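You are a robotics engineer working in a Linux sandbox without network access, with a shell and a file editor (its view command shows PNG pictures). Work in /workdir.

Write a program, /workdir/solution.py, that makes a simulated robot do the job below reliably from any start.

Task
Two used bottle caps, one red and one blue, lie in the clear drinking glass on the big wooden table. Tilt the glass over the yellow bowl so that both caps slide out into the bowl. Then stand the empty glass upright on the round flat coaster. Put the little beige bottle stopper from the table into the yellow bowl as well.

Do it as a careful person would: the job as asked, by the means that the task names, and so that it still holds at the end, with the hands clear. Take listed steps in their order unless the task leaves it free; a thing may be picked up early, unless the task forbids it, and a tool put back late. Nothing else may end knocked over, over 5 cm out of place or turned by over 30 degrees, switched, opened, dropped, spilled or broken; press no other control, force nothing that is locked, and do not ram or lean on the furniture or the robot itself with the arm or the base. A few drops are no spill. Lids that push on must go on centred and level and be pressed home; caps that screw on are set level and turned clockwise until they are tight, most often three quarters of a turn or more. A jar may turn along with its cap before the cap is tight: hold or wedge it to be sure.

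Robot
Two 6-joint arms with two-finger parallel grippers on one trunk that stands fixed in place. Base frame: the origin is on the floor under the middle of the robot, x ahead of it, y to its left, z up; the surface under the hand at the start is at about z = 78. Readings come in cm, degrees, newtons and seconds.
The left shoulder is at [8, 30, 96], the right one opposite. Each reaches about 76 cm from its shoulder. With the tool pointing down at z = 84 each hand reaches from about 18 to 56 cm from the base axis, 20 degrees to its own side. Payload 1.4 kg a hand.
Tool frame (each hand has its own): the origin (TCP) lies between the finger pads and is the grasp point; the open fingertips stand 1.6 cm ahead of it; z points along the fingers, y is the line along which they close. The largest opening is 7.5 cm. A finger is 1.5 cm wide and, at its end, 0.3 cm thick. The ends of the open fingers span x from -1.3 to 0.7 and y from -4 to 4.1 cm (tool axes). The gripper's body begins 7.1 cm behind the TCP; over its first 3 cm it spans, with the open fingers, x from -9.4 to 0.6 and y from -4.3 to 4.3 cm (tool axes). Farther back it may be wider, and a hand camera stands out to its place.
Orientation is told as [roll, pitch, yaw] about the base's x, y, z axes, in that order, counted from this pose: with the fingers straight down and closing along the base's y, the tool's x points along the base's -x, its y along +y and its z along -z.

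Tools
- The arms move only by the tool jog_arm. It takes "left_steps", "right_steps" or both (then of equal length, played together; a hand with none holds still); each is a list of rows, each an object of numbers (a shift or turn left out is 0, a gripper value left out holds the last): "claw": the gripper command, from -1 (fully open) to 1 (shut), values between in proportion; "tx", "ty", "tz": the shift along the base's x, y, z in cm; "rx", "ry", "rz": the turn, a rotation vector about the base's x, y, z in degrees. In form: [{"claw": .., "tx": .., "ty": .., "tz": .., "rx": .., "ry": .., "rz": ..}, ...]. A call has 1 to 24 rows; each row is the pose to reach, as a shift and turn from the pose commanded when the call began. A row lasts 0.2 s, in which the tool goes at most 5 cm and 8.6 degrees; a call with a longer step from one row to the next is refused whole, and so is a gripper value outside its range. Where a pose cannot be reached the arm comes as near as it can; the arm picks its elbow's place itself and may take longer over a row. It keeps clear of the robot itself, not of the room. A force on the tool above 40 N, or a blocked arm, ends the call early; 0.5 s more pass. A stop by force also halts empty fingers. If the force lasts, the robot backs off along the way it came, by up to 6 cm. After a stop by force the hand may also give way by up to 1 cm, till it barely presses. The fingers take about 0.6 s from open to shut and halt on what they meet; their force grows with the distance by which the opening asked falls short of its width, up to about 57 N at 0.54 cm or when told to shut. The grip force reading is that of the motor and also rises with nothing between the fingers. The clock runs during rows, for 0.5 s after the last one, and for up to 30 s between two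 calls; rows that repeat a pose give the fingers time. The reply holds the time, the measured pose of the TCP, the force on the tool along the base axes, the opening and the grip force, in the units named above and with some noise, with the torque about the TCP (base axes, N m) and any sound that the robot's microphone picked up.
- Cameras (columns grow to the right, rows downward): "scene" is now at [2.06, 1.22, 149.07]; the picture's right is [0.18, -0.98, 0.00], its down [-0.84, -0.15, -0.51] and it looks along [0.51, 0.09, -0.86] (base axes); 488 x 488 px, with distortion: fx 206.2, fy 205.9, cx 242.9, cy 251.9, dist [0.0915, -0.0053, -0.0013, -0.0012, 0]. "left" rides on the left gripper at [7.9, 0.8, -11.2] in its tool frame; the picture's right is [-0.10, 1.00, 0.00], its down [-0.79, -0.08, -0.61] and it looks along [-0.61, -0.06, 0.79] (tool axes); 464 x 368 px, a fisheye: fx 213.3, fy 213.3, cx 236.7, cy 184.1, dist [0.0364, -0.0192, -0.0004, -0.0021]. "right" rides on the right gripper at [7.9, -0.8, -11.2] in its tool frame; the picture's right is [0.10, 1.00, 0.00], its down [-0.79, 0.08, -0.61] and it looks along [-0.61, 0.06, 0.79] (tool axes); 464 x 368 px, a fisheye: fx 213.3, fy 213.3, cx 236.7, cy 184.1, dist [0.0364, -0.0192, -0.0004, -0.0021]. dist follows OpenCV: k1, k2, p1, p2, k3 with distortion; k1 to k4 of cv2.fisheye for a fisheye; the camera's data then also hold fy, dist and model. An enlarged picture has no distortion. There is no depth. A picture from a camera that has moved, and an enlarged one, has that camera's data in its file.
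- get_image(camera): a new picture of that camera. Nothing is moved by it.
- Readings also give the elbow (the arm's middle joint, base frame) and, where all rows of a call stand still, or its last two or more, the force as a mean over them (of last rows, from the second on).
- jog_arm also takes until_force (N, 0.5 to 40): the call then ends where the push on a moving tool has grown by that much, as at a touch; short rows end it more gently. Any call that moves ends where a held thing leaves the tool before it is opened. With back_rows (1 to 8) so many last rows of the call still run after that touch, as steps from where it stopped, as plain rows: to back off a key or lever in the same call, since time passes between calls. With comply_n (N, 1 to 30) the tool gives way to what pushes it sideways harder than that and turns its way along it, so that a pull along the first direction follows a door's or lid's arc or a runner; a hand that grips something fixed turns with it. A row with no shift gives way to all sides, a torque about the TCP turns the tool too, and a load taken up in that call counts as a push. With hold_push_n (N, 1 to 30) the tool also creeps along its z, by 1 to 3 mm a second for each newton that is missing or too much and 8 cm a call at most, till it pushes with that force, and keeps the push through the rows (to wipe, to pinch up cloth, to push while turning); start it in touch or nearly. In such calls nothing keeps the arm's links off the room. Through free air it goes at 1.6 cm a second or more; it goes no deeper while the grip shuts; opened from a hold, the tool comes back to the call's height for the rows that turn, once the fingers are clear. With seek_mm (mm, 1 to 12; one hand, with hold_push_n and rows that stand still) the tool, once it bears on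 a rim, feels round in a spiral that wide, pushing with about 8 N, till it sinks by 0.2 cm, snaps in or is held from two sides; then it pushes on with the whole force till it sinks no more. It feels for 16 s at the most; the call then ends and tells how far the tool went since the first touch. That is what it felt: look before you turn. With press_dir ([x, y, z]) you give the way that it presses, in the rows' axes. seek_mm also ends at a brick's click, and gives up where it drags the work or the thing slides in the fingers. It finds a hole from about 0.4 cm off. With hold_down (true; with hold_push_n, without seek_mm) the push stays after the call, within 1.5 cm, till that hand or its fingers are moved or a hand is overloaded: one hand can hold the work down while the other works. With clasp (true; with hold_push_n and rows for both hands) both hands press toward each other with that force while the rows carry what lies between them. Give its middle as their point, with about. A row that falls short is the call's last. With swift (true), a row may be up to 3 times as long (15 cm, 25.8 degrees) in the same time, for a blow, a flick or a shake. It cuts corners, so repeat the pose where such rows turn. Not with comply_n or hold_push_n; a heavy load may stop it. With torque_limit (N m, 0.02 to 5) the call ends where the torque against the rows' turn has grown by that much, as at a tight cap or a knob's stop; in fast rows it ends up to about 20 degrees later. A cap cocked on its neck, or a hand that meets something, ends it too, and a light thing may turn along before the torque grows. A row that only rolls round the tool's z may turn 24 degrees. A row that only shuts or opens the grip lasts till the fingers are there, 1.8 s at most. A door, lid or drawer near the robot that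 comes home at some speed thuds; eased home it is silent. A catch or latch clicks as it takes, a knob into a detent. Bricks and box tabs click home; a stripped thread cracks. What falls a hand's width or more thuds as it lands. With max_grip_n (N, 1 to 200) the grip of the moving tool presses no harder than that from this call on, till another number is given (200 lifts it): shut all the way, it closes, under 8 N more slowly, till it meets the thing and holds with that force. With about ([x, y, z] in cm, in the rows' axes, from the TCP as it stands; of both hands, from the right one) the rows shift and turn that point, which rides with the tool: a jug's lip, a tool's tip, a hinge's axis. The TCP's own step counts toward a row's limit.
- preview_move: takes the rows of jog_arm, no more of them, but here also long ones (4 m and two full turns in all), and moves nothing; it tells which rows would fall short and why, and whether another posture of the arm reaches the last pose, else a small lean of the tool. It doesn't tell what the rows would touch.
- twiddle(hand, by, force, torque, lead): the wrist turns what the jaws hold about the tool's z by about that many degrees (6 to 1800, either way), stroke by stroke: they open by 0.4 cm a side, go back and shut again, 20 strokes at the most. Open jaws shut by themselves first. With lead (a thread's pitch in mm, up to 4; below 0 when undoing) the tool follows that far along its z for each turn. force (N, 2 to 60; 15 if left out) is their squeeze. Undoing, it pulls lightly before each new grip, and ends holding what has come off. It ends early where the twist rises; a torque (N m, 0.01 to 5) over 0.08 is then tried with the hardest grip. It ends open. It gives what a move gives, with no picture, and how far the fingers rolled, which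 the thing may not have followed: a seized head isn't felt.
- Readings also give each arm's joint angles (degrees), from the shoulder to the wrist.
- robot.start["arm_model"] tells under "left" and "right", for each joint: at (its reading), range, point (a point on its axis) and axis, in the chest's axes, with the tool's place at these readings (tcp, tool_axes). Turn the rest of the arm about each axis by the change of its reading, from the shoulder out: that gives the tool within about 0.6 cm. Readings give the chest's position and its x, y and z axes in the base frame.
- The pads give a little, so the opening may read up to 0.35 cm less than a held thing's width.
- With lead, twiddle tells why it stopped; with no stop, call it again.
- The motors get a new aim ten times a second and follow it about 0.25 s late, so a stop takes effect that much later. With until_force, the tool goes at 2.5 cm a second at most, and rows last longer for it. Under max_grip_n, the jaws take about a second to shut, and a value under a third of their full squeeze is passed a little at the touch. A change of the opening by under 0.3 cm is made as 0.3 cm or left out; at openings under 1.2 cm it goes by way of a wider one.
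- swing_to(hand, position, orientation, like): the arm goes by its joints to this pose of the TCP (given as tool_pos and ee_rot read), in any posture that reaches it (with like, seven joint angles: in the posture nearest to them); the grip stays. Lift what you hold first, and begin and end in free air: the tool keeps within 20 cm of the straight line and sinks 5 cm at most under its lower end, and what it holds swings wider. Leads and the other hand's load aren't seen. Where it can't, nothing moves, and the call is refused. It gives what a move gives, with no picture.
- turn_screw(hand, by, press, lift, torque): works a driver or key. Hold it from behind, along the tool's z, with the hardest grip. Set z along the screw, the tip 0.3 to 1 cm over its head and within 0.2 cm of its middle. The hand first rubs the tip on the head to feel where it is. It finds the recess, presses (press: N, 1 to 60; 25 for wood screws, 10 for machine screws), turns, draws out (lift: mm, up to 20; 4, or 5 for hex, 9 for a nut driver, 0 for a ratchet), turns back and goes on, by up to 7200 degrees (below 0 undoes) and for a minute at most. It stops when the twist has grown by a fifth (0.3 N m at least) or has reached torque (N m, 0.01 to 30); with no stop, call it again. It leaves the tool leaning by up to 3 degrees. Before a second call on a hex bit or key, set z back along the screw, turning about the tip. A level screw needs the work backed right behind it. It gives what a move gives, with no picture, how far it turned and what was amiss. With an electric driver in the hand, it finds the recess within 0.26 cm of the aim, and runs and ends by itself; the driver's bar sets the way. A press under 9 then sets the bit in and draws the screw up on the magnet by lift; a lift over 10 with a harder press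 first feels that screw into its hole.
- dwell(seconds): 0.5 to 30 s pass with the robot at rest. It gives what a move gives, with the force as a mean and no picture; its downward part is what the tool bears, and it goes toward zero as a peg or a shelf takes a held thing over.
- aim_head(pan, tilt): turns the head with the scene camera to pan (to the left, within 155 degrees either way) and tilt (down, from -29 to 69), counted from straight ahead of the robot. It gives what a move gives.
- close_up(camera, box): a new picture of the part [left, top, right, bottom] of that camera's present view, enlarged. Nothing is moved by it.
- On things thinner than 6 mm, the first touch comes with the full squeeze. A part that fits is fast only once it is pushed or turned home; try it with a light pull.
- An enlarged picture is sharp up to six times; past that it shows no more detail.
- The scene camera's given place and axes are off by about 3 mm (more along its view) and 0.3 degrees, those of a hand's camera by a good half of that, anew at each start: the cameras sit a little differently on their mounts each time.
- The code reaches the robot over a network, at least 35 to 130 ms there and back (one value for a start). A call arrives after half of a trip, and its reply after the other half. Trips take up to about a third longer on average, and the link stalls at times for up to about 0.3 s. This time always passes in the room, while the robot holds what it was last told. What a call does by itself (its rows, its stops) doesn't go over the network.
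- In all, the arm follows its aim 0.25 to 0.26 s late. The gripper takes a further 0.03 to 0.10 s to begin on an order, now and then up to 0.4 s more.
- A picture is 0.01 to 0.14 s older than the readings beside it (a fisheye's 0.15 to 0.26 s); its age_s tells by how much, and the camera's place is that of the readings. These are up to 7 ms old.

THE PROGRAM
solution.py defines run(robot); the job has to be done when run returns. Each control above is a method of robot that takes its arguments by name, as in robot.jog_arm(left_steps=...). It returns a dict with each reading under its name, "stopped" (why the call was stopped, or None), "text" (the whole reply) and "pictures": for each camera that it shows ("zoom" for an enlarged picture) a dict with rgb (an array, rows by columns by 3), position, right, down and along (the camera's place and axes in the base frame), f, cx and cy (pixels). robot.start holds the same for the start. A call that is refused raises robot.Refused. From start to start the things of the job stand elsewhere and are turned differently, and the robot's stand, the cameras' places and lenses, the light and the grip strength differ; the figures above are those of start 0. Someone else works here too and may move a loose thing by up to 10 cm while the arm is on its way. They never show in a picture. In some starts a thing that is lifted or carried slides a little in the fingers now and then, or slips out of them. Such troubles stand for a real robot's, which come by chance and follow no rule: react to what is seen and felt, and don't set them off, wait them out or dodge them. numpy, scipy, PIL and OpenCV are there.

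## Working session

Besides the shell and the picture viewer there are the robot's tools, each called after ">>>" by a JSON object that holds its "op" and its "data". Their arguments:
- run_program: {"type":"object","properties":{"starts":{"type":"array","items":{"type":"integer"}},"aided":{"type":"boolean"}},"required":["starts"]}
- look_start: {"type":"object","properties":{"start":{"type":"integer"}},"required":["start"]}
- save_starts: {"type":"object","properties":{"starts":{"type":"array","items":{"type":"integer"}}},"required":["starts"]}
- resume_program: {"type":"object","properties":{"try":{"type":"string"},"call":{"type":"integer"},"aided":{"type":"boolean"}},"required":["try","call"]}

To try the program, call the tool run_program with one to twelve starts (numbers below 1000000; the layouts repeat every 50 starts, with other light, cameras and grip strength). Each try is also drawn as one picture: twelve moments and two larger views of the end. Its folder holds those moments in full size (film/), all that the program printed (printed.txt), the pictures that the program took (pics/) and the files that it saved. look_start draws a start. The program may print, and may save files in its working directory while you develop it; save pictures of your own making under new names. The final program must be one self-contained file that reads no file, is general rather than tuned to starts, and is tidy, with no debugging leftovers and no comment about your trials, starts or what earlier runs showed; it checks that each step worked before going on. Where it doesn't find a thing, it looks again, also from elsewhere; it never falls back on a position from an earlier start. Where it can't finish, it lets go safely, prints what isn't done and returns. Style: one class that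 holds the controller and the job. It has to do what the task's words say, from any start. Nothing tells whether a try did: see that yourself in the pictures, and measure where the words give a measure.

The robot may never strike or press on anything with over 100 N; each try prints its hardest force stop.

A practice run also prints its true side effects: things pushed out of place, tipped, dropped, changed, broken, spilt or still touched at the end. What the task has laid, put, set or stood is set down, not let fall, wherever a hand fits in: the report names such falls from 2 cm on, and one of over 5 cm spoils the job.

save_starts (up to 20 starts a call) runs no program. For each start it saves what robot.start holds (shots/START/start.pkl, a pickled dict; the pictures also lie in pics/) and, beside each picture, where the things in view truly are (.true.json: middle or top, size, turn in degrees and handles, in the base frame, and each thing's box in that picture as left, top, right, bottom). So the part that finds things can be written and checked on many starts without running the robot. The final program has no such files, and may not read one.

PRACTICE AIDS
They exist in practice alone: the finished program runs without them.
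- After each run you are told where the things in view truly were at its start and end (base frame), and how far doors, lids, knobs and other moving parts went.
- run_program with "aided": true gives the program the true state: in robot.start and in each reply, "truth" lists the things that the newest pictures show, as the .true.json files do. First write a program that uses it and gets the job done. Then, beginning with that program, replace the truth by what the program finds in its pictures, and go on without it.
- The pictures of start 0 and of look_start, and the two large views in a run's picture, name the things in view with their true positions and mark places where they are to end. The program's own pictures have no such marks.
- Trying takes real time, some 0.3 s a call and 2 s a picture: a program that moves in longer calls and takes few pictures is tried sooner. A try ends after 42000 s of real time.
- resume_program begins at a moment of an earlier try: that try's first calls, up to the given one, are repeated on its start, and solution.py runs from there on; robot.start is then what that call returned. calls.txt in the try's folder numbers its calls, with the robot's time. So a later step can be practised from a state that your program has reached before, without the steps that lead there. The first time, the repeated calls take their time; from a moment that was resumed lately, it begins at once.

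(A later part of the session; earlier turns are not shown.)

```bash
cd /workdir && sed -n 420,900p main.py
```

```text
    wide, narrow = [cv2.GaussianBlur(np.dstack([ruddy, share]), (0, 0), sigma) + 1e-4 for sigma in (12, 4)]
    pale = (wide[..., 0] / wide[..., 1] - narrow[..., 0] / narrow[..., 1]) * (narrow[..., 1] > 0.5)
    for _ in range(3):
        spot = grid.reshape(-1, 3)[pale.argmax()]
        pale[np.linalg.norm(grid - spot, axis=2) < 5] = -1
        yield np.r_[spot[:2], TABLE]


def fit_fallen(picture, spot, direction=None):
    """Score, place and direction of the glass as it lies near a spot; very near, if its direction is given."""
    best = np.r_[spot[:2], direction or 0.0]
    rough = (3.0, 0.3, 180, 8) if direction is None else (0.9, 0.3, 8, 4)
    for reach, step, swing, notch in (rough, (0.45, 0.15, 8, 2)):
        across = np.arange(-reach, reach + 0.01, step)
        tries = best + list(itertools.product(across, across, range(-swing, swing + 1, notch)))
        scores = glass_scores(picture, [fallen_pose((x, y, TABLE), angle) for x, y, angle in tries])
        best = tries[(scores - 0.02 * np.linalg.norm(tries[:, :2] - spot[:2], axis=1)).argmax()]
    return scores.max(), np.r_[best[:2], TABLE], best[2]


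def find_fallen(picture, earlier, centre, reach):
    """Score, place and direction of a lying glass; lines that the same view had earlier count for less."""
    fits = [fit_fallen(picture, spot) for spot in pale_spots(picture, centre, reach)]
    old = glass_scores(earlier, [fallen_pose(place, direction) for _, place, direction in fits])
    return max([(score - 0.6 * max(share, 0), place, direction) for (score, place, direction), share in zip(fits, old)],
               key=lambda fit: fit[0])


def patch_area(picture, mask):
    """The area in square cm of a mask's largest solid patch, taken to lie on the table."""
    count, labels = cv2.connectedComponents(cv2.morphologyEx(np.uint8(mask), cv2.MORPH_OPEN, np.ones((3, 3))))
    largest = max([(labels == k).sum() for k in range(1, count)] + [0])
    return largest * ((picture["pose"][2, 3] - TABLE) / picture["f"]) ** 2


def bowl_holds(picture, place, name):
    """Whether the cork or a cap shows within the rim of the bowl at place and over its floor."""
    foot, top = np.split(solid_points("bowl"), 2)
    inside = silhouette(picture, place + top * ([1, 1, 1] if name in CAPS else [0.9, 0.9, 1]))
    inside &= silhouette(picture, place + np.vstack([foot, foot + [0, 0, 3]]) * [1.1, 1.1, 1])
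    enamel = inside & picture["yellow"]
    if enamel.sum() < 100:
        return False
    if name in CAPS:
        return patch_area(picture, inside & picture[COLOUR[name]]) > 0.2
    inside &= cv2.dilate(np.uint8(picture["red"] | picture["blue"]), np.ones((7, 7))) == 0
    return patch_area(picture, inside & (picture["ruddy"] > np.median(picture["ruddy"][enamel]) + 0.05)) > 0.9


def glass_holds(picture, place, cap):
    """Whether a cap shows in the glass that stands at place."""
    return patch_area(picture, silhouette(picture, place + solid_points("glass")) & picture[COLOUR[cap]]) > 0.5


def match_grain(pattern, picture, search, step):
    """Pairs of table points, as a picture places them and as the map has them, with scores."""
    eye = picture["pose"][:3, 3]
    height, half = eye[2] - TABLE, 16
    middle = (eye[:2] + 8 * picture["pose"][:2, 2] - MAP_CORNER) / CELL
    extent = min(30, 2.4 * height + 6) / CELL
    low = np.clip(middle - extent, 0, MAP_SIZE).astype(int)
    high = np.clip(middle + extent, 0, MAP_SIZE).astype(int)
    if (high - low).min() < 2 * (half + search):
        return np.zeros((0, 7))
    grid = level_grid(MAP_CORNER + low * CELL, high - low, TABLE)
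    valid = sample(picture, cv2.erode(picture["wood"].astype(np.uint8), np.ones((5, 5))), grid) > 0.99
    valid &= np.linalg.norm(grid - eye, axis=2) < 3.4 * height
    seen = grain(sample(picture, picture["grey"], grid), valid)
    known = np.pad(pattern, search)[low[0]:, low[1]:]
    pairs = []
    for i, j in itertools.product(*[range(half, n - half, step) for n in seen.shape]):
        patch = np.s_[i - half:i + half + 1, j - half:j + half + 1]
        if valid[patch].mean() > 0.75:
            window = known[i - half:i + half + 1 + 2 * search, j - half:j + half + 1 + 2 * search]
            score, at = peak(cv2.matchTemplate(window, seen[patch], cv2.TM_CCORR_NORMED))
            if score > 0.3:
                pairs.append([*grid[i, j], *(grid[i, j] + [*(at - search) * CELL, 0]), score])
    return np.reshape(pairs, (-1, 7))


def fit_camera(picture, pairs, tolerance):
    """The camera's pose that most pairs agree with, and how many do."""
    start = picture["pose"]
    local = apply(np.linalg.inv(start), pairs[:, :3])
    score = pairs[:, 6]

    def misses(change):
        pose = displaced(start, change)
        return (through({"pose": pose}, apply(pose, local), TABLE) - pairs[:, 3:6])[:, :2]

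    base = misses(np.zeros(6))
    slope = np.stack([(misses(0.01 * e) - base) / 0.01 for e in np.eye(6)], -1)
    prior = np.array([0.06] * 3 + [0.025] * 3)
    random, guesses = np.random.default_rng(0), []
    for _ in range(300):
        chosen = random.choice(len(pairs), 3, replace=False)
        a = slope[chosen].reshape(-1, 6)
        guesses.append(-np.linalg.solve(a.T @ a + np.diag(prior ** 2), a.T @ base[chosen].ravel()))
    guess = max(guesses, key=lambda g: score @ np.exp(-((base + slope @ g) ** 2).sum(1) / tolerance ** 2))
    change = least_squares(lambda c: np.r_[(misses(c) * score[:, None]).ravel(), 0.1 * prior * c],
                           guess, loss="cauchy", f_scale=tolerance / 4).x
    return displaced(start, change), int((np.linalg.norm(misses(change), axis=1) < tolerance).sum())


def register(pattern, picture):
    """The true pose of the camera that took a picture of the table, or None; a wide turn needs many matches."""
    for nod in (0, 4, -4, 8, -8):
        trial = dict(picture, pose=picture["pose"] @ turn("x", nod))
        for search, step, tolerance in ((28, 14, 0.5), (12, 14, 0.3), (5, 11, 0.2)):
            pairs = match_grain(pattern, trial, search, step)
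            if len(pairs) < 8:
                break
            trial["pose"], agreeing = fit_camera(trial, pairs, tolerance)
        else:
            turned = np.linalg.norm(difference(picture["pose"], trial["pose"])[3:])
            if agreeing >= max(14, 0.6 * len(pairs), 8 * turned):
                return trial["pose"]
    return None


def upright_hold(pitch, height, ahead):
    """The pose in the tool frame of a standing thing that a hand takes from behind.

    The fingers point down by pitch, and the thing's axis passes `ahead` of the TCP at `height`.
    """
    return np.linalg.inv(shift(z=height) @ turn("y", 90 + pitch) @ shift(z=-ahead))


def station(pose, way):
    """The tool's pose moved by (ahead, up) in the plane between the fingers; ahead is level and goes their way."""
    level = turn("z", facing(pose))[:3, 0]
    ahead, up = np.copysign(1, level @ pose[:3, 2]) * level, np.cross(level, pose[:3, 1])
    return shift(*way[0] * ahead + way[1] * up) @ pose


def facing(pose):
    return np.degrees(np.arctan2(-pose[0, 1], pose[1, 1]))


# The ways to hold a thing, the best first.
HOLDS = {
    "glass": [upright_hold(33, 4.2, 0.5), upright_hold(40, 3.6, 0.9), upright_hold(27, 5.5, 0.4)],
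    "cork": [upright_hold(pitch, 2.4, 0.4) for pitch in (68, 58, 80, 49, 41)] + [upright_hold(33, 3.4, 0.6)],
    **dict.fromkeys(CAPS, [upright_hold(pitch, height, 1.4) @ shift(-past)
                           for pitch, height, past in ((80, 0.1, 0.0), (68, 0.2, 0.1), (56, 0.3, 0.4))]),
}
LYING_HOLDS = [upright_hold(pitch, 1.1, 1.0) for pitch in (68, 58, 80, 50)] + [upright_hold(40, 1.5, 1.0)]
# Holds for a fallen glass: those in which it can be stood up, some of them with the hand
# upside down, and then those in which it can only be laid round.
FALLEN_HOLDS = [turn("z", roll) @ upright_hold(pitch, height, -0.2) for roll, pitch, height in (
    (0, 33, 4.2), (180, 36, 5.5), (0, 27, 5.5), (180, 43, 4.5), (180, 52, 4.0),
    (0, -5, 4.6), (0, -20, 4.6), (0, -33, 4.6), (0, -44, 4.6), (0, 10, 4.6))]
# How far the hand may lean round a fallen glass's axis.
FALLEN_LEANS = (0, 12, -12)
# Stations of the hand about the pose in which it grips or lets go.
WAYS = {
    "glass": {"above": (-9, 10), "before": (-9.5, 3), "close": (-6, 1.8), "near": (-3.5, 1),
              "over": (0, 2.5), "lifted": (-1, 8), "at": (0, 0)},
    "fallen glass": {"above": (-2, 10), "before": (-1, 8), "close": (0, 6), "near": (0, 4.5),
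                     "over": (0, 2.5), "at": (0, 0)},
    **dict.fromkeys(("cork", *CAPS), {"above": (-2, 11), "before": (0, 7), "close": (0, 4),
                                      "near": (0, 2.5), "over": (0, 2), "at": (0, 0)}),
}
# Opening around a thing, the grip's force, and the widths between which it is in the fingers.
GRIPS = {"cork": (5.2, 20, 1.5, 4.2), **dict.fromkeys(CAPS, (5.0, 10, 2.2, 3.6)),
         **dict.fromkeys(("glass", "fallen glass"), (OPENING, 40, 5.0, 6.9))}
# The tilt at which the caps lie safe, and how far short of the bowl's middle the lip stays.
POUR_START, POUR_LEAD = 58, 3.0
# How many steps are tried in all, and how often one may fail before it is put off.
ROUNDS, PATIENCE = 16, 4


class Job:
    """The controller of the two arms, and the job done with it."""

    def __init__(self, robot):
        self.robot = robot
        self.state = robot.start
        self.arm = {hand: self.measure_arm(hand) for hand in HANDS}
        self.command = {hand: self.joints(hand) for hand in HANDS}
        self.heading = {hand: np.zeros(6) for hand in HANDS}
        self.trim = {hand: np.zeros(6) for hand in HANDS}
        self.error = {hand: np.zeros(6) for hand in HANDS}
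        self.held = {hand: None for hand in HANDS}
        self.hold = {hand: np.eye(4) for hand in HANDS}
        self.width = {hand: 0.0 for hand in HANDS}
        self.gripped_at = {}
        self.lifted = set()
        self.places = {}
        self.lying = {}
        self.inside = {"bowl": set(), "glass": set(CAPS)}
        self.view = None
        self.first_pictures = None
        self.pattern = None
        self.to_edge = None

    # ------------------------------------------------------------ kinematics

    def measure_arm(self, hand):
        """Link lengths and joint ranges, from the arm's model."""
        model = self.state["arm_model"][hand]
        at = np.delete(model["at"], 2)
        base, shoulder, elbow, wrist, swivel, roll = np.delete(model["point"], 2, axis=0)
        pointing = np.array(model["axis"][6])
        centre = roll + pointing * ((swivel - roll) @ pointing)
        forearm = wrist - elbow
        return {
            "side": 1 if hand == "left" else -1,
            "base": np.r_[base[:2], shoulder[2]] + self.state["chest position"],
            "lengths": [np.linalg.norm((shoulder - base)[:2]), np.linalg.norm(elbow - shoulder),
                        np.linalg.norm(forearm), np.linalg.norm(centre - wrist)],
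            "bend": at[1] + at[2] - np.degrees(np.arctan2(np.linalg.norm(forearm[:2]), forearm[2])),
            "tool": np.array(model["tool_axes"]) @ (model["tcp"] - centre),
            "range": np.delete(model["range"], 2, axis=0).T,
        }

    def chain(self, hand, q):
        """The poses of the elbow, the two wrist joints and the tool at these joint angles."""
        arm = self.arm[hand]
        offset, upper, fore, link = arm["lengths"]
        elbow = (shift(*arm["base"]) @ turn("z", -arm["side"] * q[0]) @ shift(offset)
                 @ turn("y", q[1]) @ shift(z=upper))
        wrist = elbow @ turn("y", q[2] - arm["bend"]) @ shift(z=fore)
        swivel = wrist @ turn("y", q[3] + arm["bend"]) @ shift(z=link)
        tool = (swivel @ turn("x", arm["side"] * (90 - q[4])) @ turn("z", -arm["side"] * q[5])
                @ shift(*arm["tool"]))
        return elbow, wrist, swivel, tool

    def pose_at(self, hand, q):
        """Where the tool truly is when the joints read q."""
        return displaced(self.chain(hand, q)[3], self.error[hand])

    def solve(self, hand, pose, margin=0.5):
        """The joint readings that bring the tool truly to pose, or None."""
        arm = self.arm[hand]
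        offset, upper, fore, link = arm["lengths"]
        pose = displaced(pose, -self.error[hand])
        centre = apply(pose, -arm["tool"]) - arm["base"]
        azimuth = np.degrees(np.arctan2(centre[1], centre[0]))
        m = turn("z", -azimuth) @ pose
        pitch = (np.arctan2(m[0, 2], m[2, 2]) + np.pi / 4) % (2 * np.pi) - np.pi / 4
        out = np.hypot(*centre[:2]) - offset - link * np.sin(pitch)
        up = centre[2] - link * np.cos(pitch)
        cosine = (out ** 2 + up ** 2 - upper ** 2 - fore ** 2) / (2 * upper * fore)
        if abs(cosine) > np.cos(np.radians(6 + 3 * margin)):
            return None
        fold = np.arccos(cosine)
        q2 = np.degrees(np.arctan2(out, up) - np.arctan2(fore * np.sin(fold), upper + fore * cosine))
        q3 = np.degrees(fold) + arm["bend"]
        q = np.array([-arm["side"] * azimuth, q2, q3, np.degrees(pitch) - q2 - q3,
                      90 + arm["side"] * np.degrees(np.arcsin(np.clip(m[1, 2], -1, 1))),
                      -arm["side"] * np.degrees(np.arctan2(m[1, 0], m[1, 1]))])
        return q if self.leeway(hand, q) >= margin else None

    def leeway(self, hand, q):
        low, high = self.arm[hand]["range"]
        return min((q - low).min(), (high - q).min())

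    def fold(self, hand, q):
        """How far the elbow is from straight."""
        return q[2] - self.arm[hand]["bend"]

    def nearest_hands(self, name):
        return sorted(HANDS, key=lambda hand: np.linalg.norm(self.places[name] - self.arm[hand]["base"]))

    def joints(self, hand):
        return np.delete(self.state[hand + "_joint angles"], 2)

    def read_pose(self, hand):
        roll, pitch, yaw = self.state[hand + "_ee_rot"]
        return (shift(*self.state[hand + "_tool_pos"]) @ turn("z", yaw) @ turn("y", pitch)
                @ turn("x", roll) @ turn("y", 180))

    def pose(self, hand):
        return displaced(self.read_pose(hand), self.error[hand])

    def gap(self, hand):
        return self.state[hand + "_finger_gap"]

    # ------------------------------------------------------------ motion

    def jog(self, hand, commands, gap=None, **options):
        """Send joint angles as rows of tool poses; a stop or a lost load ends the step."""
        for first in range(0, len(commands), 24):
            start = self.chain(hand, self.command[hand])[3]
            poses = [self.chain(hand, q)[3] for q in commands[first:first + 24]]
            claw = {} if gap is None else {"claw": float(1 - 2 * gap / OPENING)}
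            rows = [dict(as_row(difference(start, pose)), **claw) for pose in poses]
            self.state = self.robot.jog_arm(**{hand + "_steps": rows}, **options)
            self.command[hand] = commands[first + len(rows) - 1]
            if self.state["stopped"] or "out of reach" in self.state["text"]:
                for halted in HANDS if self.state["stopped"] else [hand]:
                    self.command[halted] = self.joints(halted)
                    self.heading[halted], self.trim[halted] = np.zeros(6), np.zeros(6)
            if self.held[hand] and self.gap(hand) < self.width[hand] - 1.2:
                name, self.held[hand] = self.held[hand], None
                raise RuntimeError(f"the {name} slipped out of the {hand} hand")
            miss = difference(poses[-1], self.read_pose(hand))
            if self.state["stopped"] or np.linalg.norm(miss[:3]) > 5 or np.linalg.norm(miss[3:]) > 12:
                raise RuntimeError(f"the {hand} arm was held up: {self.state['stopped'] or 'it left its path'}")

    def lead(self, hand, q):
        """By how much the command has to lead joint readings, for friction and sag."""
        height = self.chain(hand, q)[3][2, 3]
        levers = np.array([self.chain(hand, q + np.degrees(0.01) * e)[3][2, 3] - height for e in np.eye(6)]) / 0.01
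        sag = SAG * levers * (self.held[hand] == "glass")
        return self.trim[hand] + sag + (FRICTION + DRAG * abs(levers)) * self.heading[hand]

    def follow(self, hand, path, gap=None):
        """Go through joint readings."""
        low, high = self.arm[hand]["range"]
        last, commands = self.joints(hand), [self.command[hand]]
        for q in path:
            moving = abs(q - last) > 0.12
            self.heading[hand] = np.where(moving, np.sign(q - last), self.heading[hand])
            last = np.where(moving, q, last)
            aim = np.clip(q + self.lead(hand, q), low + 0.2, high - 0.2)
            change = difference(self.chain(hand, commands[-1])[3], self.chain(hand, aim)[3])
            commands += list(np.linspace(commands[-1], aim, row_count(change, 4.4, 7.6) + 1)[1:])
        self.jog(hand, commands[1:] + commands[-1:], gap)

    def through_poses(self, hand, poses):
        path = [self.solve(hand, pose) for pose in poses]
        if any(q is None for q in path):
            raise RuntimeError(f"a pose is out of the {hand} arm's reach")
        self.follow(hand, path)

    def line_to(self, hand, goal, step=1.5):
        """Poses on the straight line from the tool's pose to the goal."""
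        start = self.pose(hand)
        change = difference(start, goal)
        return [displaced(start, change * s) for s in np.linspace(0, 1, row_count(change, step, 3 * step) + 1)[1:]]

    def line(self, hand, goal, step=1.5):
        self.through_poses(hand, self.line_to(hand, goal, step))

    def settle(self, hand, goal, tolerance):
        """Take out what friction has left between the readings and the goal."""
        for _ in range(4):
            miss = difference(self.pose(hand), goal)
            target = self.solve(hand, goal)
            if target is None or (np.linalg.norm(miss[:3]) < tolerance and np.linalg.norm(miss[3:]) < 1.5):
                return
            short = target - self.joints(hand)
            self.trim[hand] = np.clip(self.trim[hand] + 0.8 * short * (abs(short) > 0.12), -1.2, 1.2)
            self.follow(hand, [target])

    def align(self, hand, goal, tolerance=0.2):
        """Bring the tool to a pose near by, going by what the hand's camera last showed."""
        miss = difference(self.pose(hand), goal)
        if np.linalg.norm(miss[:3]) > 0.5 or np.linalg.norm(miss[3:]) > 2:
            self.line(hand, goal, 0.8)
        self.settle(hand, goal, tolerance)

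    def swing(self, hand, goal, gap=None):
        """Go to joint readings on an arc that stays clear of the things and above the bowl's rim."""
        start = self.joints(hand)
        ends = min(self.headroom(hand, q) for q in (start, goal))
        samples = [self.chain(hand, q)[3] for q in np.linspace(start, goal, 13)]
        count = sum(row_count(12 * difference(a, b), 2.6, 5) for a, b in zip(samples, samples[1:])) // 12
        shares = (1 - np.cos(np.linspace(0, np.pi, count + 3)[1:])) / 2
        for rise in range(0, 25, 4):
            path = [start + (goal - start) * s + np.array([0, -rise, 0, 0, 0, 0]) * np.sin(np.pi * s)
                    for s in shares]
            if min(self.headroom(hand, q) for q in path) >= min(ends - 0.3, 2.0):
                break
        self.trim[hand] = np.zeros(6)
        self.follow(hand, path, gap)

    def travel(self, hand, goal, gap=None):
        """Go by the joints to a pose in free air."""
        target = self.solve(hand, goal)
        if target is None:
            raise RuntimeError(f"a pose is out of the {hand} arm's reach")
        self.swing(hand, target, gap)

    def rise(self, hand):
        """Lift the hand and its load above the things, drawing back where the reach ends."""
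        pose = self.pose(hand)
        lift = TABLE + SOLIDS["bowl"][2] + 2.5 - apply(pose, self.load_points(hand))[:, 2].min()
        if lift > 0.5:
            inward = self.arm[hand]["base"][:2] - pose[:2, 3]
            for back in (0, 2, 4, 7):
                goal = shift(*inward * back / np.linalg.norm(inward), lift) @ pose
                if self.solve(hand, goal, 1.5) is not None:
                    return self.line(hand, goal, 1.2)

    def park(self, hand):
        """Take the arm out of the head camera's view of the table."""
        if abs(self.joints(hand) - PARKED).max() > 5:
            self.rise(hand)
            self.swing(hand, PARKED)

    def set_fingers(self, hand, gap, **options):
        self.jog(hand, [self.command[hand]] * 3, gap, **options)

    # ------------------------------------------------------------ clearance

    def load_points(self, hand):
        """Points on the hand and on what it holds, in the tool frame."""
        if not self.held[hand]:
            return hand_points(OPENING)
        return np.vstack([hand_points(round(self.width[hand], 1)),
                          apply(self.hold[hand], solid_points(self.held[hand], 6, 16))])

    def clearance(self, points, without=()):
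        """The least distance of points from the things on the table."""
        return min([distance_to(name, place, points).min()
                    for name, place in self.places.items() if name not in without] + [20.0])

    def headroom(self, hand, q):
        points = apply(self.pose_at(hand, q), self.load_points(hand))
        return min(self.clearance(points, [self.held[hand]]), points[:, 2].min() - TABLE - SOLIDS["bowl"][2])

    # ------------------------------------------------------------ seeing

    def prepared(self, picture):
        return dict(picture, pose=camera_pose(picture), **layers(picture))

    def close_up(self, centre, radius):
        """An enlarged picture of the head camera that shows a place and so much around it."""
        corners = [np.array(centre) + [x, y, 0] for x in (-radius, radius) for y in (-radius, radius)]
        pixels = project(self.view, corners)
        rows, columns = self.view["rgb"].shape[:2]
        side = int(np.clip(np.ptp(pixels, axis=0).max(), 60, min(rows, columns)))
        middle = (pixels.min(axis=0) + pixels.max(axis=0)) / 2
        left, top = np.clip(middle - side / 2, 0, [columns - side, rows - side]).astype(int).tolist()
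        reply = self.robot.close_up(camera="scene", box=[left, top, left + side, top + side])
        return self.prepared(reply["pictures"]["zoom"])

    def survey(self):
        """With the arms out of the way, map the table's grain and find the things."""
        for hand in HANDS:
            self.park(hand)
        if self.view is None:
            self.state = self.robot.aim_head(pan=0, tilt=55)
            self.view = self.prepared(self.robot.get_image(camera="scene")["pictures"]["scene"])
        centres = [np.array([52.0, y, TABLE]) for y in (32, 0, -32)]
        pictures = [self.close_up(centre, 23) for centre in centres]
        grid = level_grid(MAP_CORNER, MAP_SIZE, TABLE)
        seen = [sample(p, cv2.erode(p["wood"].astype(np.uint8), np.ones((5, 5))), grid) > 0.99 for p in pictures]
        total = sum(grain(sample(p, p["grey"], grid), valid) for p, valid in zip(pictures, seen))
        self.pattern = (total / np.maximum(sum(seen), 1)).astype(np.float32)
        self.to_edge = edge_distances(pictures, grid)
        self.first_pictures = self.first_pictures or pictures
        self.places, self.lying = {}, {}
        self.take_stock(pictures, centres)
        if self.missing():
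            self.search()
        if "glass" in self.missing():
            fits = [find_fallen(*view, 32) for view in zip(pictures, self.first_pictures, centres)]
            score, place, direction = max(fits, key=lambda fit: fit[0])
            if score > FOUND["fallen glass"]:
                self.places["fallen glass"], self.lying["fallen glass"] = place, direction
                self.inside["glass"].clear()
                self.take_stock(pictures, centres)

    def missing(self):
        """The things that are neither seen, nor held, nor known to be in the bowl or the glass."""
        known = {*self.places, *self.held.values(), *self.inside["bowl"], *self.inside["glass"]}
        if "fallen glass" in known:
            known.add("glass")
        return [name for name in ("glass", *COLOUR) if name not in known]

    def take_stock(self, pictures, centres):
        """Note where these pictures show the missing things: in the bowl, in the glass or on the table."""
        def within(vessel, holds, name):
            seen = vessel in self.places and any(holds(p, self.places[vessel], name) for p in pictures)
            if seen:
                self.inside[vessel].add(name)
            return seen

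        for name in self.missing():
            if name in CAPS and (within("bowl", bowl_holds, name) or within("glass", glass_holds, name)):
                continue
            loose = name in ("cork", *CAPS)
            taken = [(self.places[vessel], radius) for vessel, radius in (("bowl", 6.5), ("glass", 3.3))
                     if loose and vessel in self.places]
            fits = [(*find(p, name, c, 32, taken=taken), p) for p, c in zip(pictures, centres)]
            fits = [(score, place, direction) for score, place, direction, picture in fits
                    if score > FOUND[name] and (not loose or on_table(picture, place))
```

```bash
cd /workdir && sed -n 900,1402p main.py
```

```text
                    if score > FOUND[name] and (not loose or on_table(picture, place))
                    and all(np.linalg.norm(place - middle) > radius for middle, radius in taken)
                    and not (name == "glass" and self.is_coaster_edge(picture, place))]
            if fits:
                _, self.places[name], self.lying[name] = max(fits, key=lambda fit: fit[0])
            elif name == "cork" and name in self.lifted:
                within("bowl", bowl_holds, name)

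    def is_coaster_edge(self, picture, place):
        """Whether what looks like the rim of a glass at place is the coaster behind it."""
        behind = through(picture, place + [0, 0, SOLIDS["glass"][2]], TABLE)
        return "coaster" in self.places and np.linalg.norm(behind - self.places["coaster"]) < 2.0

    def search(self):
        """Look for missing things from above, with the hands' cameras."""
        for hand in HANDS:
            for azimuth in (0, 25, 50, -20):
                if self.missing() and not self.held[hand]:
                    self.swing(hand, np.r_[azimuth, LOOKOUT])
                    picture = self.sight(hand)
                    if picture["sure"]:
                        self.take_stock([picture], [np.r_[self.pose(hand)[:2, 3], TABLE]])
            self.park(hand)

    def sight(self, hand):
        """Take a picture with the hand's camera; learn where the hand truly is, and a glass in it.

        Caps that the head's camera has missed in the bowl are noted as well.
        """
        picture = self.prepared(self.robot.get_image(camera=hand)["pictures"][hand])
        read = self.read_pose(hand)
        mount = np.linalg.inv(read) @ picture["pose"]
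        picture["pose"] = self.pose(hand) @ mount
        found = register(self.pattern, picture)
        picture["sure"] = False
        if found is not None:
            error = difference(read, found @ np.linalg.inv(mount))
            if np.linalg.norm(error[:3]) < 5.5 and np.linalg.norm(error[3:]) < 12:
                self.error[hand] = error
                picture.update(pose=found, sure=True)
        if self.held[hand] == "glass" and self.hold[hand][0, 2] < 0:
            slide = glass_slide(picture, self.pose(hand) @ self.hold[hand])
            if abs(slide) > 0.8:
                self.hold[hand] = self.hold[hand] @ shift(z=slide)
        if picture["sure"] and self.held[hand] != "glass" and "bowl" in self.places:
            self.inside["bowl"].update(cap for cap in CAPS
                                       if cap in self.missing() and bowl_holds(picture, self.places["bowl"], cap))
        return picture

    def held_by_rim(self, hand):
        """Whether the glass has slid down so far that little of it is left above the fingers."""
        return np.linalg.inv(self.hold[hand])[2, 3] > SOLIDS["glass"][2] - 2.6

    def look(self, hand, name):
        """The place and direction of a thing now, by the hand's camera or the head's; or None.

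        A thing that is partly hidden can't be measured, but may be recognised where it was.
        """
        last, lay = self.places[name], self.lying[name]
        picture = self.sight(hand)
        if name == "fallen glass":
            score, place, direction = fit_fallen(picture, last, lay)
            return (place, direction) if picture["sure"] and score > 0.22 else None
        if picture["sure"] and name != "glass":
            score, place, direction = find(picture, name, last, 12, lay is not None)
            measured, recognised, near = (0.5, 0.1, 2.0) if name == "bowl" else (FOUND[name], 0.3, 0.6)
            if score > measured:
                return place, direction
            if score > recognised and np.linalg.norm(place - last) < near:
                return last, lay
        overhead = self.close_up(last + [0, 0, SOLIDS[name][2] / 2], 14)
        score, place, direction = find(overhead, name, last, 12, lay is not None)
        if score > FOUND[name]:
            return place, direction
        return (last, None) if name == "glass" and glass_is_at(picture, last) else None

    def follow_up(self, hand, name, way, hidden):
        """Look for a thing from a station and note its place; tell whether a new plan is needed.

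        `hidden` gathers the stations from which it can't be seen though it has not moved.
        """
        last, lay, hold = self.places[name], self.lying[name], self.hold[hand]
        found = self.look(hand, name)
        if found is None and way not in hidden:
            self.survey()
            self.require(name)
            if np.linalg.norm(self.places[name] - last) < 1.0:
                hidden.add(way)
            return True
        if found is not None:
            self.places[name], self.lying[name] = found
        lies = self.lying[name]
        half, play = (180, 7) if name == "fallen glass" else (45, 20)
        turned = lay != lies and (None in (lay, lies) or abs((lies - lay + half) % (2 * half) - half) > play)
        if turned or np.linalg.norm(self.places[name] - last) > 1.2 or self.hold[hand] is not hold:
            self.rise(hand)
            return True
        return False

    def require(self, *names):
        missing = [name for name in names if name not in self.places]
        if missing:
            raise RuntimeError("not found: " + ", ".join(missing))

    # ------------------------------------------------------------ planning

    def choose(self, hand, name, options, gap, wanted=3.0):
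        """The cheapest of (cost, pose) whose stations the arm reaches with room to spare, or None.

        Where a fallen glass lies against the cork or a cap, the hand may brush them.
        """
        best, least = None, np.inf
        brushed = ["cork", *CAPS] if name == "fallen glass" else []
        for cost, pose in sorted(options, key=lambda option: option[0]):
            if cost >= least:
                break
            stations = [station(pose, way) for way in WAYS[name].values()]
            joints = [self.solve(hand, s, 3) for s in stations]
            if any(q is None for q in joints):
                continue
            points = np.vstack([apply(s, hand_points(gap)) for s in stations])
            cost += 2.5 * max(0.0, wanted - self.clearance(points, [name, "coaster"]))
            cost += max(0.0, SURE_FOLD - self.fold(hand, joints[-1])) / 6
            if (cost < least and self.clearance(points, [name, "coaster", *brushed]) > 0.6
                    and points[:, 2].min() > TABLE - 0.3 and not self.spills(hand, joints[0])):
                best, least = pose, cost
        return best

    def spills(self, hand, goal):
        """Whether a held glass would tip too far on the way to these joint readings."""
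        if self.held[hand] != "glass":
            return False
        tilts = [tilt_of(self.pose_at(hand, q) @ self.hold[hand]) for q in np.linspace(self.joints(hand), goal, 12)]
        return max(tilts) > max(POUR_START + 10, tilts[0] + 4)

    def swings(self, hand, place):
        """Level frames at a place, turned from the arm's own direction, each with its cost."""
        outward = place[:2] - self.arm[hand]["base"][:2]
        bearing = np.degrees(np.arctan2(outward[1], outward[0]))
        return [(abs(swing) / 25, shift(*place) @ turn("z", bearing + swing)) for swing in range(-90, 91, 6)]

    def plan(self, hand, name, place, holds, direction=None):
        """The tool's pose for having a thing at place in one of these holds, or None.

        A thing that lies in a direction is taken across or along it.
        """
        frames = self.swings(hand, place)
        if direction is not None:
            frames = [(cost, frame) for cost, frame in frames if abs((facing(frame) - direction + 45) % 90 - 45) < 7]
        options = [(cost + 1.2 * rank, frame @ np.linalg.inv(hold))
                   for cost, frame in frames for rank, hold in enumerate(holds)]
        return self.choose(hand, name, options, GRIPS[name][0])

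    def plan_grip(self, hand, name):
        place, direction = self.places[name], self.lying[name]
        if name == "fallen glass":
            options = [(rank + abs(lean), fallen_pose(place, direction) @ turn("z", lean) @ np.linalg.inv(hold))
                       for rank, hold in enumerate(FALLEN_HOLDS) for lean in FALLEN_LEANS]
            return self.choose(hand, name, options, OPENING, 1.5)
        return self.plan(hand, name, place, HOLDS[name] if direction is None else LYING_HOLDS, direction)

    def plan_rest(self, hand, spot):
        """The tool's pose with the held thing on the table; a fallen glass points its mouth at the robot."""
        name, hold = self.held[hand], self.hold[hand]
        if name != "fallen glass":
            return self.plan(hand, name, spot, [hold])
        options = []
        for swing in range(-80, 81, 10):
            pose = shift(*spot) @ turn("z", 180 + swing) @ np.linalg.inv(hold)
            way = self.line_to(hand, station(pose, WAYS[name]["above"]))
            if all(self.solve(hand, on_the_way, 1.5) is not None for on_the_way in way):
                options.append((abs(swing) / 30, pose))
        return self.choose(hand, name, options, OPENING)

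    def plan_into(self, hand, vessel):
        """The tool's pose with the held thing on the bowl's floor or just over the glass's mouth."""
        name, options = self.held[hand], []
        points = apply(self.hold[hand], solid_points(name))
        level, aheads = (BOWL_FLOOR, (0.0, 0.8, -0.8, -1.6)) if vessel == "bowl" else (SOLIDS[vessel][2] + 0.8, [0.0])
        level += self.places[vessel][2]
        for (cost, frame), pitch, ahead, drop in itertools.product(
                self.swings(hand, self.places[vessel])[10:-10], range(68, 32, -5), aheads, (0.0, 0.5, 1.0, 1.6, 2.4)):
            pose = frame @ shift(ahead) @ turn("y", 90 + pitch) @ shift(*-points.mean(axis=0))
            pose[2, 3] += level + drop - apply(pose, points)[:, 2].min()
            if apply(pose, hand_points(0.0))[:, 2].min() > level + 0.2:
                options.append((cost + (68 - pitch) / 20 + abs(ahead) / 2 + 2 * drop, pose))
        return self.choose(hand, name, options, round(self.width[hand] + 1.5, 1), 1.6)

    def free_spots(self, name):
        """Places between the arms with room for a thing, well on the table; the roomiest and most central first."""
        def room_at(spot):
            cell = ((spot[:2] - MAP_CORNER) / CELL).astype(int)
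            gaps = [np.linalg.norm((spot - place)[:2]) - SOLIDS[other][1] for other, place in self.places.items()]
            return min(min(gaps + [self.to_edge[tuple(cell)] - 5]) - SOLIDS[name][1], 6.0)

        spots = [np.array([x, y, TABLE]) for x in np.arange(41.0, 66.0, 3) for y in np.arange(-15.0, 16.0, 3)]
        room = [room_at(spot) for spot in spots]
        order = np.argsort([np.linalg.norm(s[:2] - [49, 0]) / 5 - r for s, r in zip(spots, room)])
        return [spots[k] for k in order if room[k] > 1.5]

    # ------------------------------------------------------------ taking and putting

    def approach(self, hand, name, target, planner, ways, gap=None):
        """Go through the stations of planner()'s pose, planning anew when the target has moved.

        Gives that pose as corrected by the last look, or None where the planner finds none.
        """
        hidden = set()
        for _ in range(8):
            pose = planner()
            if pose is None:
                return None
            for way in ways:
                if way == "above" and self.held[hand] != "fallen glass":
                    self.travel(hand, station(pose, WAYS[name][way]), gap)
                else:
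                    self.line(hand, station(pose, WAYS[name][way]))
                if target is None:
                    hold = self.hold[hand]
                    self.sight(hand)
                    if self.hold[hand] is not hold:
                        break
                    continue
                last = self.places[target]
                if self.follow_up(hand, target, way, hidden):
                    break
                pose = shift(*self.places[target] - last) @ pose
            else:
                return pose
        raise RuntimeError(f"the {target or name} doesn't stay where it was seen")

    def take(self, name, goal):
        """Grip and lift a thing with the hand nearest to the goal that reaches it; give that hand."""
        self.require(name, goal)
        opening, force, narrowest, widest = GRIPS[name]
        for hand in self.nearest_hands(goal):
            pose = self.approach(hand, name, name, lambda: self.plan_grip(hand, name),
                                 ("above", "before", "close"), opening)
            if pose is not None:
                break
            self.park(hand)
        else:
            raise RuntimeError(f"the {name} is out of reach")
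        self.line(hand, station(pose, WAYS[name]["near"]), 1.0)
        self.settle(hand, station(pose, WAYS[name]["near"]), 0.3)
        self.line(hand, pose, 0.7)
        if np.linalg.norm(difference(self.pose(hand), pose)[:3]) > 1.8:
            self.let_go(hand, name, opening)
            raise RuntimeError(f"something is in the {hand} hand's way to the {name}")
        self.sight(hand)
        self.align(hand, pose, 0.25)
        if name in CAPS:
            self.touch_down(hand, pose, 1.0)
        self.set_fingers(hand, 0.0, max_grip_n=force)
        if not narrowest < self.gap(hand) < widest:
            self.let_go(hand, name, opening)
            raise RuntimeError(f"the {hand} hand missed the {name}")
        self.hold[hand] = np.linalg.inv(self.pose(hand)) @ shift(*self.places.pop(name)) @ turn("z", facing(pose))
        self.hold[hand][1, 3] -= apply(self.hold[hand], [0, 0, SOLIDS[name][2] / 2])[1]
        self.held[hand], self.width[hand], self.gripped_at[hand] = name, self.gap(hand), pose
        self.lifted.add(name)
        self.rise(hand)
        return hand

    def put(self, hand, target, planner):
        """Set the held thing down with the tool at planner()'s pose; tell whether there was one."""
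        name = self.held[hand]
        pose = self.approach(hand, name, target, planner, ("above", "over"))
        if pose is None:
            return False
        self.align(hand, station(pose, WAYS[name]["over"]), 0.3)
        self.touch_down(hand, pose, 0.3 if target in self.inside else 2.5)
        if target not in self.inside:
            self.places[name] = (pose @ self.hold[hand])[:3, 3]
        self.let_go(hand, name, min(self.width[hand] + 1.5, OPENING))
        return True

    def touch_down(self, hand, rest, beyond):
        """Lower the hand in small steps until it stays behind; the higher that is, the longer it has to stay."""
        heights = [self.pose(hand)[2, 3] - rest[2, 3]]
        for aim in np.arange(heights[0] - 0.3, -beyond, -0.3):
            self.through_poses(hand, [shift(z=aim) @ rest])
            heights.append(self.pose(hand)[2, 3] - rest[2, 3])
            readings, play, behind = (3, 0.25, 0.4) if heights[-1] < 0.5 else (5, 0.4, 1.4)
            if len(heights) >= readings and np.ptp(heights[-readings:]) < play and heights[-1] - aim > behind:
                return
        if heights[-1] > 2.0:
            raise RuntimeError(f"the {hand} hand doesn't come down")

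    def let_go(self, hand, name, opening):
        """Open the fingers and draw the hand off the thing."""
        self.held[hand] = None
        self.set_fingers(hand, opening)
        self.line(hand, station(self.pose(hand), WAYS[name]["before"]), 1.0)
        self.rise(hand)

    def set_aside(self, hand):
        """Put the held thing on the table: where the other hand can take it too, anywhere, or where it was."""
        name, other = self.held[hand], HANDS[1 - HANDS.index(hand)]
        for shared, spot in itertools.product((True, False), self.free_spots(name)):
            if shared and name in HOLDS and self.plan(other, name, spot, HOLDS[name][:1]) is None:
                continue
            if self.put(hand, None, lambda: self.plan_rest(hand, spot)):
                return
        self.put(hand, None, lambda: self.gripped_at[hand])

    # ------------------------------------------------------------ pouring

    def pour_pose(self, hand, side, azimuth, tilt, above=0.0):
        """The tool's pose with the glass tilted over the bowl, as low as the hand allows.

        The glass tips towards azimuth, over the point of its lip that lies `side` degrees round
        from the one farthest from the hand.
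        """
        _, radius, height = SOLIDS["glass"]
        lip = self.hold[hand] @ turn("z", side) @ shift(radius, 0, height)
        pose = (shift(*self.places["bowl"]) @ turn("z", azimuth) @ shift(-POUR_LEAD)
                @ turn("y", tilt) @ np.linalg.inv(lip))
        points = apply(pose, self.load_points(hand))
        floor = np.full(len(points), TABLE + above)
        for name, place in self.places.items():
            apart = np.linalg.norm(points[:, :2] - place[:2], axis=1) - SOLIDS[name][1]
            floor = np.maximum(floor, place[2] + SOLIDS[name][2] - 3 * np.maximum(apart - 1.5, 0))
        return shift(z=(floor + 1.7 - points[:, 2]).max()) @ pose

    def plan_pour(self, hand, deepest, widest):
        """The side (up to widest) and azimuth of the lowest pour that the arm can do to this tilt, or None."""
        start, options = self.joints(hand), []
        for side, azimuth in itertools.product(range(-widest, widest + 1, 10), range(0, 360, 10)):
            path = []
            for tilt in (deepest, 98, 80, POUR_START):
                pose = self.pour_pose(hand, side, azimuth, tilt, 7.0 * (tilt == POUR_START))
                q = self.solve(hand, pose, 3)
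                if q is None:
                    break
                links = np.array([link[:3, 3] for link in self.chain(hand, q)[:3]])
                if min(self.clearance(links), links[:, 2].min() - TABLE) < 6.5:
                    break
                path.append((q, apply(pose @ self.hold[hand], [0, 0, SOLIDS["glass"][2]])[2]))
            else:
                leeway = min(min(self.leeway(hand, q), (self.fold(hand, q) - 6) / 3) for q, _ in path)
                cost = (path[1][1] + 0.25 * max(0.0, 10 - leeway) + (abs(side) / 50) ** 3
                        + abs(path[-1][0] - start).max() / 60)
                options.append((cost, side, azimuth, [q for q, _ in path[::-1]]))
        for _, side, azimuth, path in sorted(options, key=lambda option: option[0])[:12]:
            if not self.spills(hand, path[0]) and self.allowed(hand, [start] + path):
                return side, azimuth
        return None

    def allowed(self, hand, corners):
        """Whether the robot would follow this path by the joints without falling short."""
        start = self.chain(hand, self.command[hand])[3]
        path = [q for a, b in zip(corners, corners[1:]) for q in np.linspace(a, b, 6)[1:]]
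        rows = [as_row(difference(start, self.chain(hand, q)[3])) for q in path]
        return "fall short" not in self.robot.preview_move(**{hand + "_steps": rows})["text"]

    def caps_in_glass(self, hand):
        """Whether the hand's camera shows a cap at the bottom of the held glass."""
        picture = self.sight(hand)
        bottom = silhouette(picture, apply(self.pose(hand) @ self.hold[hand], solid_points("glass", 4)[:48]))
        bottom &= ~silhouette(picture, self.places["bowl"] + solid_points("bowl") * [0.8, 0.8, 0.7])
        return max((picture[COLOUR[cap]] & bottom).sum() for cap in CAPS) > 60

    def pour(self, hand):
        """Tilt the held glass over the bowl until it is empty; tell whether this hand and hold can."""
        tilts, hidden = [116, 110, 105], set()
        self.require("bowl")
        self.sight(hand)
        for _ in range(8):
            if self.held_by_rim(hand):
                return False
            sides = (70, 90) if hand == self.nearest_hands("bowl")[0] else (70,)
            for widest, deepest in itertools.product(sides, tilts):
                choice = self.plan_pour(hand, deepest, widest)
                if choice:
                    break
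            else:
                return False
            self.travel(hand, self.pour_pose(hand, *choice, POUR_START, 7.5))
            if self.follow_up(hand, "bowl", "above", hidden):
                continue
            self.line(hand, shift(z=0.8) @ self.pour_pose(hand, *choice, 72), 1.0)
            if self.follow_up(hand, "bowl", "over", hidden):
                continue
            self.align(hand, self.pour_pose(hand, *choice, 72), 0.5)
            path = [self.pour_pose(hand, *choice, tilt) for tilt in np.arange(74, deepest + 1, 1.5)]
            self.through_poses(hand, path)
            self.state = self.robot.dwell(seconds=1.0)
            self.through_poses(hand, [shift(z=0.8) @ pose for pose in path[::-2]])
            self.line(hand, self.pour_pose(hand, *choice, POUR_START, 7.5))
            if not self.caps_in_glass(hand):
                return True
            tilts = [min(deepest + 14, 140), deepest + 7, deepest]
        raise RuntimeError("the glass is not emptied over the bowl")

    # ------------------------------------------------------------ the job

    def empty_glass(self):
        hand = self.take("glass", "bowl")
        if self.pour(hand):
            self.inside["glass"].clear()
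            self.stand_glass(hand)
        else:
            self.set_aside(hand)

    def right_glass(self):
        """Stand a fallen glass up; if the hand's hold doesn't allow that, lay it round for a better one."""
        hand = self.take("fallen glass", "fallen glass")
        mouth = 180 * round((self.lying["fallen glass"] - facing(self.pose(hand))) / 180)
        lying = fallen_pose((0, 0, 0), mouth)
        leaning = self.hold[hand] @ lying
        upright = leaning @ turn("z", -np.degrees(np.arctan(leaning[1, 0] / leaning[1, 1])))
        if upright[2, 2] < -0.35:
            self.held[hand], self.hold[hand] = "glass", upright
        else:
            self.hold[hand] = upright @ np.linalg.inv(lying)
        self.set_aside(hand)

    def stand_glass(self, hand=None):
        """Stand the glass on the coaster; an arm that has to stretch for it leaves it to the nearer one."""
        def planner():
            top = self.places["coaster"] + [0, 0, SOLIDS["coaster"][2]]
            pose = self.plan(hand, "glass", top, [self.hold[hand]])
            stretched = pose is not None and self.fold(hand, self.solve(hand, pose)) < SURE_FOLD
            return None if stretched and hand != self.nearest_hands("coaster")[0] else pose

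        hand = hand or self.take("glass", "coaster")
        self.require("coaster")
        if not self.put(hand, "coaster", planner):
            self.set_aside(hand)

    def put_into(self, vessel, name):
        hand = self.take(name, vessel)
        self.require(vessel)
        if not self.put(hand, vessel, lambda: self.plan_into(hand, vessel)):
            self.set_aside(hand)

    def glass_on_coaster(self):
        """Whether the rim is where it would be with the glass in the coaster's middle; notes its place if near."""
        if not {"glass", "coaster"} <= set(self.places):
            return False
        rim = self.places["glass"] + [0, 0, SOLIDS["glass"][2]]
        foot = through(self.view, rim, rim[2] + SOLIDS["coaster"][2]) - [0, 0, SOLIDS["glass"][2]]
        off = np.linalg.norm(foot[:2] - self.places["coaster"][:2])
        if off < SOLIDS["coaster"][0]:
            self.places["glass"] = foot
        return off < 1.5

    def open_steps(self):
        """What the last survey shows as not done, in order: what is amiss, and the step that mends it."""
        steps = []
        if "fallen glass" in self.places:
            steps.append(("the glass lies on its side", self.right_glass))
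        steps += [(f"the {cap} lies on the table", functools.partial(self.put_into, "glass", cap))
                  for cap in CAPS if cap in self.places]
        if self.inside["glass"]:
            steps.append(("the caps are not poured out", self.empty_glass))
        if not self.glass_on_coaster():
            steps.append(("the glass does not stand on the coaster", self.stand_glass))
        if "cork" not in self.inside["bowl"]:
            steps.append(("the cork is not in the bowl", functools.partial(self.put_into, "bowl", "cork")))
        return steps

    def free_hands(self):
        """Set down what is still held, and open the fingers clear of the things."""
        for hand in HANDS:
            self.rise(hand)
            if self.held[hand]:
                self.set_aside(hand)
            elif self.gap(hand) < OPENING - 0.5:
                self.set_fingers(hand, OPENING)

    def attempt(self, step):
        """Do a step and tell whether it ran through."""
        try:
            step()
            return True
        except (RuntimeError, self.robot.Refused) as mishap:
            print(f"Mishap: {mishap}")
            return False

    def run(self):
        """Survey the table, do the first open step, and so on; a step that keeps failing is put off."""
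        failures = collections.Counter()
        for rounds_left in range(ROUNDS, -1, -1):
            self.attempt(self.free_hands)
            if self.attempt(self.survey) and not any(self.held.values()):
                steps = self.open_steps()
                if not steps:
                    break
                if rounds_left:
                    text, step = min(steps, key=lambda entry: failures[entry[0]] // PATIENCE)
                    failures[text] += not self.attempt(step)
        amiss = [text for text, _ in self.open_steps()]
        amiss += [f"the {cap} is not seen in the bowl" for cap in CAPS if cap in self.missing()]
        if amiss:
            print(f"Not done: {'; '.join(amiss)}.")
        else:
            print("Done: the caps and the cork are in the bowl, and the glass stands on the coaster.")


def run(robot):
    Job(robot).run()
```

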